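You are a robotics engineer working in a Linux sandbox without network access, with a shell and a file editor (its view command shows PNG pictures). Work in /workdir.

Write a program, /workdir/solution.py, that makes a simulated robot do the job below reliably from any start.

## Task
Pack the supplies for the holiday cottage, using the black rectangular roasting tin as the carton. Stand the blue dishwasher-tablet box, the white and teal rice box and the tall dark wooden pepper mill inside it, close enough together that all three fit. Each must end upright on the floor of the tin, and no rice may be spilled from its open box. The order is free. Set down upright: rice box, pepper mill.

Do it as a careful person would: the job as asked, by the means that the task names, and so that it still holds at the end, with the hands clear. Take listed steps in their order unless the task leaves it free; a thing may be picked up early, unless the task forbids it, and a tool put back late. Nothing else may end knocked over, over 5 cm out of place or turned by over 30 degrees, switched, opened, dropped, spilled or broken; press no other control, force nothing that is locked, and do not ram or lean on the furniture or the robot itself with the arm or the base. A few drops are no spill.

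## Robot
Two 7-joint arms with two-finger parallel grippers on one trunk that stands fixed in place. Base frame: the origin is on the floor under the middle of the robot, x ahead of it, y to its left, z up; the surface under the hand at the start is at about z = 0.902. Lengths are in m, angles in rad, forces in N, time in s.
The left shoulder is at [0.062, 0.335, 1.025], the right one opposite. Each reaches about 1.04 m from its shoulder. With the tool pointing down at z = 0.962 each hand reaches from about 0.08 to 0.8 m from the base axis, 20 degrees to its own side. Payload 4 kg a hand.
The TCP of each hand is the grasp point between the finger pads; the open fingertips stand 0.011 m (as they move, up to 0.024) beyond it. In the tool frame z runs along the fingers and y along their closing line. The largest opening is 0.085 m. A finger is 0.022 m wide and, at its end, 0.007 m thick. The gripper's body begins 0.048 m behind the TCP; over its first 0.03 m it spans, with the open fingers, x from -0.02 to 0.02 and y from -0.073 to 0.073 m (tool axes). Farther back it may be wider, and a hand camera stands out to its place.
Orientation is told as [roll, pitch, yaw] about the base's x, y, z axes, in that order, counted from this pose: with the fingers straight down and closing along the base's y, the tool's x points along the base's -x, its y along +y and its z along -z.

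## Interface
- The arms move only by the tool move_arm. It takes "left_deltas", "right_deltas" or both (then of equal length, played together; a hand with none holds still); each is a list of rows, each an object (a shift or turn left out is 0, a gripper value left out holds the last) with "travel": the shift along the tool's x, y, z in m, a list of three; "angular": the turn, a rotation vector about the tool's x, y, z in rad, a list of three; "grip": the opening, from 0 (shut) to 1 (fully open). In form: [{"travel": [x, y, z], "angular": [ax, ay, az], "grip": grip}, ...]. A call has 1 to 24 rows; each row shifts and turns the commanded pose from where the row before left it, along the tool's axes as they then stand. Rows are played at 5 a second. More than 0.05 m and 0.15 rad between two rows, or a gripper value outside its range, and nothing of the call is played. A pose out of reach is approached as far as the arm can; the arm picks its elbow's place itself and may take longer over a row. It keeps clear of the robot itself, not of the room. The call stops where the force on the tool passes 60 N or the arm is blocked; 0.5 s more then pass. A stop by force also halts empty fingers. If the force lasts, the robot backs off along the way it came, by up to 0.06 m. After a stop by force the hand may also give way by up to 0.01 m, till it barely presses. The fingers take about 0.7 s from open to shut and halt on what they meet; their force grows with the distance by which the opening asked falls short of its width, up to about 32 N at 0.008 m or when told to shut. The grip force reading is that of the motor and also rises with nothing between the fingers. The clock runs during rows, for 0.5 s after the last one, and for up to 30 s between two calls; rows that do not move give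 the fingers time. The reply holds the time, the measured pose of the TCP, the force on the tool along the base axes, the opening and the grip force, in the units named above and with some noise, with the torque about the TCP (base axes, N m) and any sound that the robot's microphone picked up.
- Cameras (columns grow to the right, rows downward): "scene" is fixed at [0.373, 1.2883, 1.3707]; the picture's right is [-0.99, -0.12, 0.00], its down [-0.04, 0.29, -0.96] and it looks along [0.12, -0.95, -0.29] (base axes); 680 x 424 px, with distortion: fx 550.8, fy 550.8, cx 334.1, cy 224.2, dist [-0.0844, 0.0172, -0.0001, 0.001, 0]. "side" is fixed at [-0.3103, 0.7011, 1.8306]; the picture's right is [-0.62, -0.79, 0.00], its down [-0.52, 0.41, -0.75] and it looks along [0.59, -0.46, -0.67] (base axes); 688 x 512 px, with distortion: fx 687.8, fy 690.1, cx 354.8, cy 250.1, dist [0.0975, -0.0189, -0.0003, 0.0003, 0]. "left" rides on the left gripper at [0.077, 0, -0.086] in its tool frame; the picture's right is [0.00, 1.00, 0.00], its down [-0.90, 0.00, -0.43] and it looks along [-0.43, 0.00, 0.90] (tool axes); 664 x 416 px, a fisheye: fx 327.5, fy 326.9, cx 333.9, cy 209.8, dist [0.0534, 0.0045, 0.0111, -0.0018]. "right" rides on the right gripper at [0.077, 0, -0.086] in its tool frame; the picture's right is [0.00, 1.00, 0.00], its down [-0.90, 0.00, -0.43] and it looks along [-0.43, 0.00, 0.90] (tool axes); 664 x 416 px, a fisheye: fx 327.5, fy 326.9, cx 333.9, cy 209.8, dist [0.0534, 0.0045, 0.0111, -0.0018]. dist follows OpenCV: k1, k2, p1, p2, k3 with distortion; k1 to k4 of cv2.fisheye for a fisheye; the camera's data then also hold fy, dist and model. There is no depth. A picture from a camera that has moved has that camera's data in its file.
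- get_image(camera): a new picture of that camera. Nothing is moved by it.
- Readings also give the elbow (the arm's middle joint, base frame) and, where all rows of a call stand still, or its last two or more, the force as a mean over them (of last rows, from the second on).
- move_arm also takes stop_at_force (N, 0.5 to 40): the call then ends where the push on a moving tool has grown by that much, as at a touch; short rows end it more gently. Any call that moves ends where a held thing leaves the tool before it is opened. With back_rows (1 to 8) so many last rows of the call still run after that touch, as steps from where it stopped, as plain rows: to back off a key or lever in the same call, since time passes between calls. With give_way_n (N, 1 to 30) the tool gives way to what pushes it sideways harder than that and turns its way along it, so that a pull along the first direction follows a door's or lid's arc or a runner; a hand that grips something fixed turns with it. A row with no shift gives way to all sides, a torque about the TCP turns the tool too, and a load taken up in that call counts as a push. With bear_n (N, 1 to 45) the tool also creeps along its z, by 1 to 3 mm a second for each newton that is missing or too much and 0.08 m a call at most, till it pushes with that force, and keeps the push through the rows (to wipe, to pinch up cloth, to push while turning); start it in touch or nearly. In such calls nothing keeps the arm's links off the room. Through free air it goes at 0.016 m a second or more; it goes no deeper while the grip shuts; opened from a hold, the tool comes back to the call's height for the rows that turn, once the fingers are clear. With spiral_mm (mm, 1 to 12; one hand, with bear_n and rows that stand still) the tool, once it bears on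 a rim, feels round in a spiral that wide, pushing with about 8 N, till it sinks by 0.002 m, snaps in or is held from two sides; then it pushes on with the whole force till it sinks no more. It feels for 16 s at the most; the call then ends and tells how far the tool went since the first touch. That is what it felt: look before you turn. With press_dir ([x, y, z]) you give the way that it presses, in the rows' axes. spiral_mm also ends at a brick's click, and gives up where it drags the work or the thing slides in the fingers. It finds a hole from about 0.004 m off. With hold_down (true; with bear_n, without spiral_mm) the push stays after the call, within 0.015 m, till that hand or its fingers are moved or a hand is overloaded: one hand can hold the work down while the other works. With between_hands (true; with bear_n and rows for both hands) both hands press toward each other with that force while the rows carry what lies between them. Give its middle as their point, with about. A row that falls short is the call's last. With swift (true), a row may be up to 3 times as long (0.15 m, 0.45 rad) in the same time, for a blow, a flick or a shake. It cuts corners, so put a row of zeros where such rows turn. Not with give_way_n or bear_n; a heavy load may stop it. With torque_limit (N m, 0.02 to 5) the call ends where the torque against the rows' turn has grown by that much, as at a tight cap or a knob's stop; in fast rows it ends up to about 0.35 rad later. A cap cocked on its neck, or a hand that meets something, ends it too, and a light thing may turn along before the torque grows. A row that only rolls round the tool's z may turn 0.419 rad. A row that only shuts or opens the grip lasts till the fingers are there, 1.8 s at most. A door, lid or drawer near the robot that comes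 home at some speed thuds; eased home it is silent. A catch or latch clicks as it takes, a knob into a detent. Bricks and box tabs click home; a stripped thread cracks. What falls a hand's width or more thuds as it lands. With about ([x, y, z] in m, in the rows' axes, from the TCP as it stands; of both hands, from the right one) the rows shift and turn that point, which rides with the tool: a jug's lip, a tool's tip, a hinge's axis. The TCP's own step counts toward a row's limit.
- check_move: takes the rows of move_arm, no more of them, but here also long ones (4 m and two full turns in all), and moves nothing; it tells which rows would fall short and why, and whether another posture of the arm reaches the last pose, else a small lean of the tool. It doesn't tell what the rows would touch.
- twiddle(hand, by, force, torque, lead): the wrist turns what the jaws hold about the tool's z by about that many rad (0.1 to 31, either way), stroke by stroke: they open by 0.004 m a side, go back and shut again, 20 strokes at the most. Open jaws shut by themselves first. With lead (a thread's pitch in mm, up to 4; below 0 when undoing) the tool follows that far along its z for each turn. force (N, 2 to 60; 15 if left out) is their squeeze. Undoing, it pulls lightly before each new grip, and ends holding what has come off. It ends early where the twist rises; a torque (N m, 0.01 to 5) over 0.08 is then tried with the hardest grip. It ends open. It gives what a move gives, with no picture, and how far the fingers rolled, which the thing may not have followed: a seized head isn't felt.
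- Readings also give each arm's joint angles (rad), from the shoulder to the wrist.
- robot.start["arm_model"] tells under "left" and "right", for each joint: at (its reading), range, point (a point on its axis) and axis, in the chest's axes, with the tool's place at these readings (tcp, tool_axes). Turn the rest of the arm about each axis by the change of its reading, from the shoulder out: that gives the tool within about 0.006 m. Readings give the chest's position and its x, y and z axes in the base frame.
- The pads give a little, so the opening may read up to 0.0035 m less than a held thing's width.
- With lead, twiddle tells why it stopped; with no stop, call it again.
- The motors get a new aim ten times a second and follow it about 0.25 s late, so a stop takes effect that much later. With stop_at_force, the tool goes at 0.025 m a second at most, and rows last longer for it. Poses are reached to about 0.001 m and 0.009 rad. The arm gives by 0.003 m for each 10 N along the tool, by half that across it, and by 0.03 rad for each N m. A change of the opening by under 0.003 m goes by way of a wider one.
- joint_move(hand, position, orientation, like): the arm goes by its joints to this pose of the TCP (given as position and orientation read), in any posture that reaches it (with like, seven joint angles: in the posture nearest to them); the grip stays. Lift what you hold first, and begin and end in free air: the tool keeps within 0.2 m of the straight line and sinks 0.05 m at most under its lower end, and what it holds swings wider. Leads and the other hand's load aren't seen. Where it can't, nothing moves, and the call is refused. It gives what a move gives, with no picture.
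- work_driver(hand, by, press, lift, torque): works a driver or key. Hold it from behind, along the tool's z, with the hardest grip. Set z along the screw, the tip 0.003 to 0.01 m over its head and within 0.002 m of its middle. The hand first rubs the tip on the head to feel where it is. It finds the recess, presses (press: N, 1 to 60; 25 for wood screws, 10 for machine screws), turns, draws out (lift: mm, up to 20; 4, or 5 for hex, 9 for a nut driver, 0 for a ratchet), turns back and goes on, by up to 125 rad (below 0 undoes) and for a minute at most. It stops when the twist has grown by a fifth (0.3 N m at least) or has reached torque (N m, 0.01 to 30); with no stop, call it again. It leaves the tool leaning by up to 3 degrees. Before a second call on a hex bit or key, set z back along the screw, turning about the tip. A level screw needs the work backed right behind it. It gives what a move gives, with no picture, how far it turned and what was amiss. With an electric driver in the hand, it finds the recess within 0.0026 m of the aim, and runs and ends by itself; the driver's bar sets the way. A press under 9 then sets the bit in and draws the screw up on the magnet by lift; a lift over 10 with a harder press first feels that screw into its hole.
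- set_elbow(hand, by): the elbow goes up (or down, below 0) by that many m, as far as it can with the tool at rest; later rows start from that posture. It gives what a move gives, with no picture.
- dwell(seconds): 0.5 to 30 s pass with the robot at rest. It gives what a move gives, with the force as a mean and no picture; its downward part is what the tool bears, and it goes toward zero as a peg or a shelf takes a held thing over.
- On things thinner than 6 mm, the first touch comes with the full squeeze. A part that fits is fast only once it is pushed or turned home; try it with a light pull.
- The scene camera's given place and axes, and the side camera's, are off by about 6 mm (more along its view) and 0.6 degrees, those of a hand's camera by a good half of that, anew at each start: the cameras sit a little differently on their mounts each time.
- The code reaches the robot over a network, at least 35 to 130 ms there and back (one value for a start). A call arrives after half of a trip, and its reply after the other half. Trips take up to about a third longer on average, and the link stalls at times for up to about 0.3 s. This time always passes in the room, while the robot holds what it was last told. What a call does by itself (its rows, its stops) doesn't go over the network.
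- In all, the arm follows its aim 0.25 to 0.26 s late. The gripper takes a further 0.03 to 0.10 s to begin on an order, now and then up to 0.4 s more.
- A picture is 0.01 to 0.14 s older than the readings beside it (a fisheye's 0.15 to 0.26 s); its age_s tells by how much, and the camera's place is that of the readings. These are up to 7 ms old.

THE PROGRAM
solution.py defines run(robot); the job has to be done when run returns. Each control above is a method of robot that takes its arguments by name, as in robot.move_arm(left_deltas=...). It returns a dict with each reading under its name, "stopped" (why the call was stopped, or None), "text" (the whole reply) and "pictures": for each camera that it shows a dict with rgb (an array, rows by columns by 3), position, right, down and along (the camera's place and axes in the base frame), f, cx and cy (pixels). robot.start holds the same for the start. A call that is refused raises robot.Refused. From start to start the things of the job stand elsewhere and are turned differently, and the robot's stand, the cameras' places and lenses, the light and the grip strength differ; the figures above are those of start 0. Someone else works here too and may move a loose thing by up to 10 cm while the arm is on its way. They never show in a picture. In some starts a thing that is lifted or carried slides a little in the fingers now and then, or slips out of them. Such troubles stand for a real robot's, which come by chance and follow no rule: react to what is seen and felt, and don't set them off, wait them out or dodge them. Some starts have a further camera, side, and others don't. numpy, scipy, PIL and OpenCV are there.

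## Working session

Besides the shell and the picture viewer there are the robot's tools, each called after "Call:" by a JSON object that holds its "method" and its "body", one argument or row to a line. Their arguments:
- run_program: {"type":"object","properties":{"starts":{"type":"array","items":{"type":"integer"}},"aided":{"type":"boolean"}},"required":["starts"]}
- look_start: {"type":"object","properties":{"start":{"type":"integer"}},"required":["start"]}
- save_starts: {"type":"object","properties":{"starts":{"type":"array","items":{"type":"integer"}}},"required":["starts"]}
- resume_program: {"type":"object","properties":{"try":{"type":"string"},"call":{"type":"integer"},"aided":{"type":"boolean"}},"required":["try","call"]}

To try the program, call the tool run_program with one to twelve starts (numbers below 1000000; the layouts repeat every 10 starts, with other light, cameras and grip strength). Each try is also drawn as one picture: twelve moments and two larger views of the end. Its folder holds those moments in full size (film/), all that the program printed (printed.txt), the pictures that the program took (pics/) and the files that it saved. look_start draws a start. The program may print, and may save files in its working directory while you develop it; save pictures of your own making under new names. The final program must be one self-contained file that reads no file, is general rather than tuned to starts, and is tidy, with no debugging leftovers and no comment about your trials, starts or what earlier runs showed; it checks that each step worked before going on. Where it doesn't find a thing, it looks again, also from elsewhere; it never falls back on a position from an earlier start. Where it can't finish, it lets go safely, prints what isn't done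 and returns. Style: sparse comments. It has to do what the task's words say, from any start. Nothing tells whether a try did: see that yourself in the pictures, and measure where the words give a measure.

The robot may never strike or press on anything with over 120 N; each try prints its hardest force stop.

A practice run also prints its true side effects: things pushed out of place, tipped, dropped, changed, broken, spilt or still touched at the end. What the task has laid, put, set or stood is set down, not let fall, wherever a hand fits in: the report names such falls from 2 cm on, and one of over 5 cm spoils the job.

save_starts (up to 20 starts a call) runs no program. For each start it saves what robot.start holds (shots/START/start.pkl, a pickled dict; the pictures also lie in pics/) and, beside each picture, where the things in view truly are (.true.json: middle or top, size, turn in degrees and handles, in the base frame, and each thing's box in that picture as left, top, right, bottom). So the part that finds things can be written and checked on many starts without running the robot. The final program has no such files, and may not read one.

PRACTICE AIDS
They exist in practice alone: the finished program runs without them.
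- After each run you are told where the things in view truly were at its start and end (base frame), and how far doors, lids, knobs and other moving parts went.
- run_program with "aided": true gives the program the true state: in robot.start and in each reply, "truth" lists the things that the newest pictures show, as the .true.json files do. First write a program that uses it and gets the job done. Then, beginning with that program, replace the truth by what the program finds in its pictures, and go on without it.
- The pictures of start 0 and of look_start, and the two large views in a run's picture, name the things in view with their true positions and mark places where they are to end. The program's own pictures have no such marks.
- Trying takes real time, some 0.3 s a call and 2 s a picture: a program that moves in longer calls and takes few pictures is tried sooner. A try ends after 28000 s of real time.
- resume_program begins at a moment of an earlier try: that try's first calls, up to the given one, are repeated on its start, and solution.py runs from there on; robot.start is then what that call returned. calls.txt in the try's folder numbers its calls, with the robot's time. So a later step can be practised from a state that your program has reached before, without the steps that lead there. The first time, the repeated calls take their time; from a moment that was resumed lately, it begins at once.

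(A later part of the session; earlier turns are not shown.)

Call:
{"method": "run_program", "body": {
  "starts": [88,71,1],
  "aided": true
}}

```text
start 88: the program ran to its end; ended at 449 s after 211 calls; force stops 0; side effects: none; picture: runs/018_start88/film.png
truly, at the start (base frame, m): dishwasher tablet box middle [0.609, -0.252, 0.991], turned -13.0 degrees; roasting tin top [0.48, 0.39, 0.908], turned 0.0 degrees; fragrant rice box middle [0.49, -0.327, 0.99], turned -90.0 degrees; pepper mill middle [0.822, 0.431, 0.981], turned -90.0 degrees; dish rack middle [0.671, -0.619, 1.049], turned -90.0 degrees; dish rack wing middle [0.676, -0.601, 1.04], turned to -0.0 degrees (shut 72.0, open 0.0); cup shelf middle [0.679, -0.468, 0.965], turned to -0.0 degrees (shut 85.0, open 0.0); roasting tin middle [0.48, 0.39, 0.936], turned 0.0 degrees; dishwasher tablet middle [0.593, -0.249, 0.928], turned -13.0 degrees; table spoon middle [0.751, 0.343, 0.99], turned 129.0 degrees; small whisk middle [0.751, 0.332, 1.004], turned -69.0 degrees; dishwasher tablet middle [0.625, -0.256, 0.928], turned -13.0 degrees; dishwasher tablet middle [0.656, -0.264, 0.928], turned -13.0 degrees; teaspoon middle [0.5, 0.535, 0.911], turned 5.0 degrees; bowl scraper middle [0.776, 0.318, 0.997], turned -64.0 degrees; soap dispenser pump middle [0.64, 0.58, 1.062], slid to -0.0 (shut 0.0, open 0.013)
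truly, at the end (base frame, m): dishwasher tablet box middle [0.508, 0.361, 0.995], turned 0.0 degrees; roasting tin top [0.48, 0.39, 0.908], turned 0.0 degrees; fragrant rice box middle [0.391, 0.391, 0.993], turned -90.0 degrees; pepper mill middle [0.541, 0.429, 0.985], turned -176.0 degrees; pepper mill head middle [0.541, 0.429, 1.091], turned to 0.0 degrees (shut 0.0, open 360.0); dishwasher tablet middle [0.46, 0.36, 0.932], turned 0.0 degrees; dishwasher tablet middle [0.492, 0.361, 0.932], turned 0.0 degrees; dishwasher tablet middle [0.524, 0.36, 0.932], turned 0.0 degrees; roasting tin middle [0.48, 0.39, 0.936], turned 0.0 degrees; dishwasher tablet middle [0.556, 0.36, 0.932], turned 0.0 degrees; washing-up liquid cap middle [0.735, 0.515, 1.12], turned -55.0 degrees; small whisk middle [0.751, 0.332, 1.004], turned -69.0 degrees; tap spout middle [0.764, -0.159, 1.16], turned to -0.0 degrees (shut 0.0, open 40.0); soap dispenser pump middle [0.64, 0.58, 1.062], slid to -0.0 (shut 0.0, open 0.013); table spoon middle [0.751, 0.343, 0.99], turned 129.0 degrees; cup shelf middle [0.679, -0.468, 0.965], turned to -0.0 degrees (shut 85.0, open 0.0)
truly, parts that move: dish rack wing turns from 72 (shut) to 0 (open) degrees: -0 at the start, -0 to -0 on the way, -0 at the end; cup shelf turns from 85 (shut) to 0 (open) degrees: -0 at the start, -0 to -0 on the way, -0 at the end; soap dispenser pump slides from 0 (shut) to 13 (open) mm: -0 at the start, -0 to -0 on the way, -0 at the end; tap spout turns from 0 (shut) to 40 (open) degrees: -0 at the start, -0 to -0 on the way, -0 at the end; spray bottle trigger turns from 0 (shut) to 20 (open) degrees: -0 at the start, -0 to -0 on the way, -0 at the end; pepper mill head turns from 0 (shut) to 360 (open)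 degrees: -0 at the start, -0 to -0 on the way, 0 at the end; tap lever turns from 0 (shut) to 30 (open) degrees: 0 at the start, 0 to 0 on the way, 0 at the end; tap heat collar turns from 0 (shut) to 70 (open) degrees: 0 at the start, 0 to 0 on the way, 0 at the end
All three stand in the tin. looks 65 t 448.5 picks 7 short 0 swings 7 moved 0

start 71: the program ran to its end; ended at 391 s after 175 calls; force stops 0; side effects: none; picture: runs/018_start71/film.png
truly, at the start (base frame, m): dishwasher tablet box middle [0.69, -0.259, 0.992], turned -90.0 degrees; roasting tin top [0.53, 0.44, 0.908], turned 0.0 degrees; fragrant rice box middle [0.58, -0.302, 0.99], turned 168.0 degrees; pepper mill middle [0.872, 0.481, 0.981], turned -90.0 degrees; roasting tin middle [0.53, 0.44, 0.936], turned 0.0 degrees; teaspoon middle [0.55, 0.585, 0.911], turned 5.0 degrees; mug middle [0.52, 0.67, 0.951], turned 110.0 degrees; soap dispenser pump middle [0.69, 0.63, 1.062], slid to -0.0 (shut 0.0, open 0.013); table spoon middle [0.801, 0.393, 0.99], turned 129.0 degrees; small whisk middle [0.801, 0.382, 1.004], turned -69.0 degrees; soap dispenser middle [0.69, 0.62, 0.972], turned -90.0 degrees; washing-up liquid cap middle [0.785, 0.565, 1.12], turned -55.0 degrees; fork middle [0.816, 0.418, 0.984], turned -38.0 degrees; tap spout middle [0.814, -0.11, 1.16], turned to -0.0 degrees (shut 0.0, open 40.0); bowl scraper middle [0.826, 0.368, 0.997], turned -64.0 degrees
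truly, at the end (base frame, m): dishwasher tablet box middle [0.558, 0.41, 0.995], turned 0.0 degrees; roasting tin top [0.53, 0.44, 0.908], turned 0.0 degrees; fragrant rice box middle [0.442, 0.443, 0.993], turned 90.0 degrees; pepper mill middle [0.59, 0.48, 0.985], turned -173.0 degrees; pepper mill head middle [0.59, 0.48, 1.091], turned to -0.0 degrees (shut 0.0, open 360.0); dishwasher tablet middle [0.51, 0.41, 0.932], turned 0.0 degrees; dishwasher tablet middle [0.542, 0.41, 0.932], turned 0.0 degrees; dishwasher tablet middle [0.574, 0.41, 0.932], turned 0.0 degrees; roasting tin middle [0.53, 0.44, 0.936], turned 0.0 degrees; dishwasher tablet middle [0.605, 0.41, 0.932], turned 0.0 degrees; small whisk middle [0.801, 0.382, 1.004], turned -69.0 degrees; table spoon middle [0.801, 0.393, 0.99], turned 129.0 degrees; dish rack wing middle [0.726, -0.551, 1.04], turned to -0.0 degrees (shut 72.0, open 0.0); cup shelf middle [0.729, -0.418, 0.965], turned to -0.0 degrees (shut 85.0, open 0.0); dish rack middle [0.721, -0.569, 1.049], turned -90.0 degrees; washing-up liquid cap middle [0.785, 0.565, 1.12], turned -55.0 degrees
truly, parts that move: soap dispenser pump slides from 0 (shut) to 13 (open) mm: -0 at the start, -0 to -0 on the way, -0 at the end; tap spout turns from 0 (shut) to 40 (open) degrees: -0 at the start, -0 to -0 on the way, -0 at the end; dish rack wing turns from 72 (shut) to 0 (open) degrees: -0 at the start, -0 to -0 on the way, -0 at the end; cup shelf turns from 85 (shut) to 0 (open) degrees: -0 at the start, -0 to -0 on the way, -0 at the end; pepper mill head turns from 0 (shut) to 360 (open) degrees: -0 at the start, -0 to -0 on the way, -0 at the end; tap lever turns from 0 (shut) to 30 (open) degrees: 0 at the start, 0 to 0 on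 the way, 0 at the end; tap heat collar turns from 0 (shut) to 70 (open) degrees: 0 at the start, 0 to 0 on the way, 0 at the end; spray bottle trigger turns from 0 (shut) to 20 (open) degrees: -0 at the start, -0 to -0 on the way, -0 at the end
All three stand in the tin. looks 55 t 390.7 picks 5 short 0 swings 7 moved 0

start 1: the program ran to its end; ended at 426 s after 198 calls; force stops 0; side effects: none; picture: runs/018_start1/film.png
truly, at the start (base frame, m): dishwasher tablet box middle [0.69, -0.259, 0.992], turned -90.0 degrees; roasting tin top [0.53, 0.44, 0.908], turned 0.0 degrees; fragrant rice box middle [0.58, -0.302, 0.99], turned 168.0 degrees; pepper mill middle [0.872, 0.481, 0.981], turned -90.0 degrees; roasting tin middle [0.53, 0.44, 0.936], turned 0.0 degrees; dishwasher tablet middle [0.69, -0.212, 0.928], turned -90.0 degrees; tap spout middle [0.814, -0.11, 1.16], turned to -0.0 degrees (shut 0.0, open 40.0); dishwasher tablet middle [0.69, -0.244, 0.928], turned -90.0 degrees; dishwasher tablet middle [0.69, -0.276, 0.929], turned -90.0 degrees; tap lever middle [0.831, -0.091, 1.01], turned to 0.0 degrees (shut 0.0, open 30.0); dishwasher tablet middle [0.69, -0.308, 0.929], turned -90.0 degrees; tap heat collar middle [0.831, -0.122, 0.975], turned to 0.0 degrees (shut 0.0, open 70.0); sink plug middle [0.575, -0.03, 0.751], turned -90.0 degrees
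truly, at the end (base frame, m): dishwasher tablet box middle [0.557, 0.408, 0.995], turned 0.0 degrees; roasting tin top [0.53, 0.44, 0.908], turned 0.0 degrees; fragrant rice box middle [0.441, 0.442, 0.993], turned 90.0 degrees; pepper mill middle [0.591, 0.48, 0.985], turned -173.0 degrees; pepper mill head middle [0.591, 0.48, 1.091], turned to -0.0 degrees (shut 0.0, open 360.0); dishwasher tablet middle [0.51, 0.408, 0.932], turned 0.0 degrees; dishwasher tablet middle [0.541, 0.408, 0.932], turned 0.0 degrees; dishwasher tablet middle [0.573, 0.408, 0.932], turned 0.0 degrees; roasting tin middle [0.53, 0.44, 0.936], turned 0.0 degrees; dishwasher tablet middle [0.605, 0.408, 0.932], turned 0.0 degrees; small whisk middle [0.801, 0.382, 1.004], turned -69.0 degrees; table spoon middle [0.801, 0.393, 0.99], turned 129.0 degrees; dish rack wing middle [0.726, -0.551, 1.04], turned to -0.0 degrees (shut 72.0, open 0.0); cup shelf middle [0.729, -0.418, 0.965], turned to -0.0 degrees (shut 85.0, open 0.0); dish rack middle [0.721, -0.569, 1.049], turned -90.0 degrees; washing-up liquid cap middle [0.785, 0.565, 1.12], turned -55.0 degrees
truly, parts that move: tap spout turns from 0 (shut) to 40 (open) degrees: -0 at the start, -0 to -0 on the way, -0 at the end; tap lever turns from 0 (shut) to 30 (open) degrees: 0 at the start, 0 to 0 on the way, 0 at the end; tap heat collar turns from 0 (shut) to 70 (open) degrees: 0 at the start, 0 to 0 on the way, 0 at the end; soap dispenser pump slides from 0 (shut) to 13 (open) mm: -0 at the start, -0 to -0 on the way, -0 at the end; dish rack wing turns from 72 (shut) to 0 (open) degrees: -0 at the start, -0 to -0 on the way, -0 at the end; cup shelf turns from 85 (shut) to 0 (open) degrees: -0 at the start, -0 to -0 on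 the way, -0 at the end; pepper mill head turns from 0 (shut) to 360 (open) degrees: -0 at the start, -0 to -0 on the way, -0 at the end; spray bottle trigger turns from 0 (shut) to 20 (open) degrees: -0 at the start, -0 to -0 on the way, -0 at the end
All three stand in the tin. looks 60 t 425.6 picks 6 short 0 swings 7 moved 0
```

```bash
cd /workdir && for r in 018_start88 018_start1; do echo == $r; awk '/pack \(pepper/{p=1} p' runs/$r/dev.txt | grep -v -E "update|packed \(|locate|look|-> enter|STOP.*as much as was asked|fit " | sed 's/ -\?0\.000 -\?0\.000\]/]/g; s/  */ /g; s/\b0\.\([0-9][0-9][0-9]\)/.\1/g; s/ J-\?[0-9].*//' | cut -c1-150 | head -42; done
```

```text
== 018_start88
 387.6 pack (pepper mill) 
 389.9 go left [.418 .377 1.270 .115 -.445 .000] off m5.6 F[-0.5, -0.1, 0.8] o0.0847 g0.0
 389.9 -> packed False
 393.9 go left [.751 .423 1.270 .127 -.645 .000] off m1.2 F[-0.6, -0.3, 0.4] o0.0847 g0.0
 393.9 to_tin (pepper mill) 
 393.9 pick (pepper mill, [.823 .432 1.121 .000], [.000 .000 -.045 .000 -.750 .000], .062) 
 395.8 go left [.793 .432 1.270 .000 -.750 .000] off m1.2 F[-0.5, -0.9, -0.7] o0.0847 g0.1
 402.4 go left [.793 .432 1.156 .000 -.750 .000] 5 off m4.7 F[0.0, 0.8, -0.2] o0.0618 g0.1
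 408.9 go left [.823 .432 1.076 -.000 -.750 -.000] 3 off m5.4 F[0.6, 0.0, -1.0] o0.0618 g0.1
 410.5 grip .0350 -> o0.0447 g22.6 F[-0.6, 0.6, 1.1]
 410.5 -> pick True
 412.5 TRUTH pepper mill [.822, .432, 1.001] -90.0 0
 412.5 go left [.823 .432 1.097 -.000 -.752 -.000] off m5.0 F[-0.4, 0.1, -1.7] o0.0447 g21.9
 412.5 carry slide [.317 .000 .257 .000]
 412.5 enter (pepper mill, [.823 .432 1.121 -.000], [.540 .431 1.125 -1.449]) 
 415.7 TRUTH pepper mill [.822, .432, 1.13] -93.0 1
 415.7 go left [.824 .432 1.227 -.000 -.752 -.000] off m1.4 F[-0.3, -0.1, -2.1] o0.0439 g21.8
 415.7 carry slide [.993 .000 1.951 .000]
 421.7 TRUTH pepper mill [.621, .453, 1.073] -174.0 3
 422.6 go left [.615 .449 1.170 -1.449 -.747 .060] off m0.5 F[-0.7, 0.8, -2.0] o0.0439 g21.6
 422.6 carry slide [2.304 .000 1.977 .000]
 422.6 has_moved (tablet box, view) 
 422.6 -> has_moved False
 425.4 TRUTH pepper mill [.542, 0.43, 1.074] -176.0 1
 425.4 go left [.541 .428 1.171 -1.449 -.752 .000] off m1.1 F[-0.7, -0.1, -2.6] o0.0439 g21.4
 425.4 carry slide [1.878 .000 2.162 .000]
 425.4 has_moved (tablet box, view) 
 425.4 -> has_moved False
 425.4 lower ([.540 .431 1.125 -1.449]) 
 430.6 TRUTH pepper mill [.539, 0.43, 1.004] -176.0 1
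 430.6 go left [.541 .428 1.101 -1.449 -.752 .000] 3 off m2.7 F[0.2, 0.1, -1.4] o0.0439 g21.5
 433.3 TRUTH pepper mill [0.54, .429, .986] -176.0 1
 433.3 STOP stopped in row 11 (left hand): the force on the tool changed by as muc []
 433.3 go left [.541 .428 1.058 -1.449 -.752 .000] 3 off [-.569 -.876 25.199 .192 3 1] m3.7 F[0.8, -0.4, -0.1] o0.0439 g21.2
 433.3 -> lower .000
 433.3 release () 
 434.6 grip .0550 -> o0.0546 g0.1 F[0.6, 0.5, 1.0]
 437.4 go left [.539 .427 1.158 -1.456 -.754 .002] off m1.4 F[-0.2, -0.3, -0.4] o0.0546 g0.1
 437.4 let_go () 
 439.4 go left [.540 .429 1.270 -1.455 -.742 .161] off m0.4 F[-0.2, -0.5, -0.4] o0.0546 g0.0
 443.4 go left [.439 .388 1.270 .138 -.445 .000] off m5.7 F[0.2, 0.2, -0.2] o0.0846 g0.1
 446.0 go left [.374 .377 1.270 .132 -.645 .000] off m7.7 F[-0.4, 0.7, 0.2] o0.0846 g0.1
== 018_start1
 363.0 pack (pepper mill) 
 365.6 go left [.469 .420 1.270 .225 -.445 .000] off [-.606 .849 2 .825 2 -2] m5.8 F[-0.8, -0.5, 0.0] o0.0848 g0.0
 365.6 -> packed False
 369.7 go left [.786 .464 1.270 .187 -.745 .000] off m1.4 F[-0.4, -0.4, 0.0] o0.0848 g0.1
 369.7 to_tin (pepper mill) 
 369.7 pick (pepper mill, [.872 .480 1.123 .000], [.000 .000 -.045 .000 -.900 .000], .062) 
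 371.8 go left [.842 .480 1.270 .000 -.900 .000] off m1.2 F[-0.1, 0.1, 0.2] o0.0848 g0.1
 378.4 go left [.842 .480 1.158 .000 -.900 .000] 5 off m4.4 F[-0.4, -0.4, 0.2] o0.0621 g0.1
 385.1 go left [.872 .480 1.078 -.000 -.900 .000] 3 off m4.9 F[0.0, 0.3, -0.4] o0.0621 g0.0
 386.7 grip .0350 -> o0.0443 g17.8 F[-0.1, -0.3, -0.3]
 386.7 -> pick True
 388.9 TRUTH pepper mill [.872, 0.48, 1.001] -90.0 0
 388.9 go left [.872 .480 1.098 -.000 -.904 -.000] off m4.6 F[0.2, 0.3, -2.0] o0.0443 g18.4
 388.9 carry slide [-.295 .000 -.185 .000]
 388.9 enter (pepper mill, [.872 .480 1.123 -.000], [.591 .479 1.126 -1.450]) 
 392.1 TRUTH pepper mill [.872, .479, 1.13] -90.0 0
 392.1 go left [.872 .480 1.227 -.000 -.904 -.000] off m1.4 F[0.9, -0.1, -1.5] o0.0443 g17.9
 392.1 carry slide [-.005 .000 -.153 .000]
 398.1 TRUTH pepper mill [.677, .504, 1.074] -163.0 8
 399.1 go left [.666 .499 1.169 -1.450 -.869 .217] off m0.3 F[-0.5, -0.4, -2.2] o0.0443 g18.0
 399.1 carry slide [-.658 .000 -1.153 .000]
 399.1 has_moved (tablet box, view) 
 399.1 -> has_moved False
 402.0 TRUTH pepper mill [.596, .481, 1.073] -169.0 4
 402.0 go left [.591 .480 1.168 -1.450 -.888 .099] off m0.5 F[0.0, -0.6, -1.7] o0.0443 g18.0
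 402.0 carry slide [-1.693 .000 .793 .000]
 402.0 has_moved (tablet box, view) 
 402.0 -> has_moved False
 402.0 lower ([.591 .479 1.126 -1.450]) 
 406.8 TRUTH pepper mill [.591, .482, 1.005] -173.0 0
 406.8 go left [.591 .481 1.100 -1.450 -.904 .000] 3 off m0.6 F[0.7, 0.1, -1.8] o0.0443 g17.8
 409.6 TRUTH pepper mill [.591, 0.48, .986] -173.0 0
 409.6 STOP stopped in row 10 (left hand): the force on the tool changed by as muc []
 409.6 go left [.591 .481 1.057 -1.450 -.904 .000] 3 off [.244 -.405 24.672 -7.315 -2 4] m1.4 F[1.2, -0.2, 0.7] o0.0443 g17.6
 409.6 -> lower -.000
 409.6 release () 
 411.0 grip .0550 -> o0.0556 g0.0 F[0.5, 0.4, 0.4]
 413.8 go left [.591 .481 1.157 -1.458 -.892 .083] off m0.4 F[-0.5, 0.9, 0.6] o0.0556 g0.1
 413.8 let_go () 
 415.8 go left [.592 .481 1.270 -1.451 -.861 .269] off [-1.300 -2.800 .300 0 2.347 6.684] m0.5 F[0.8, -0.3, -0.3] o0.0556 g0.0
 420.1 go left [.490 .432 1.270 .241 -.445 .000] off [-.312 3.347 -.800 -.291 0 2] m5.8 F[-0.8, 0.3, -0.3] o0.085 g0.1
 422.7 go left [.427 .414 1.270 .236 -.645 .000] off [.102 -.528 2.600 -3.746 5 -2] m8.3 F[0.2, -0.4, -0.5] o0.085 g0.1
```

```bash
cd /workdir && cp main.py solution.py && cp main.py main_v3b.py
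```

```text
(no output)
```

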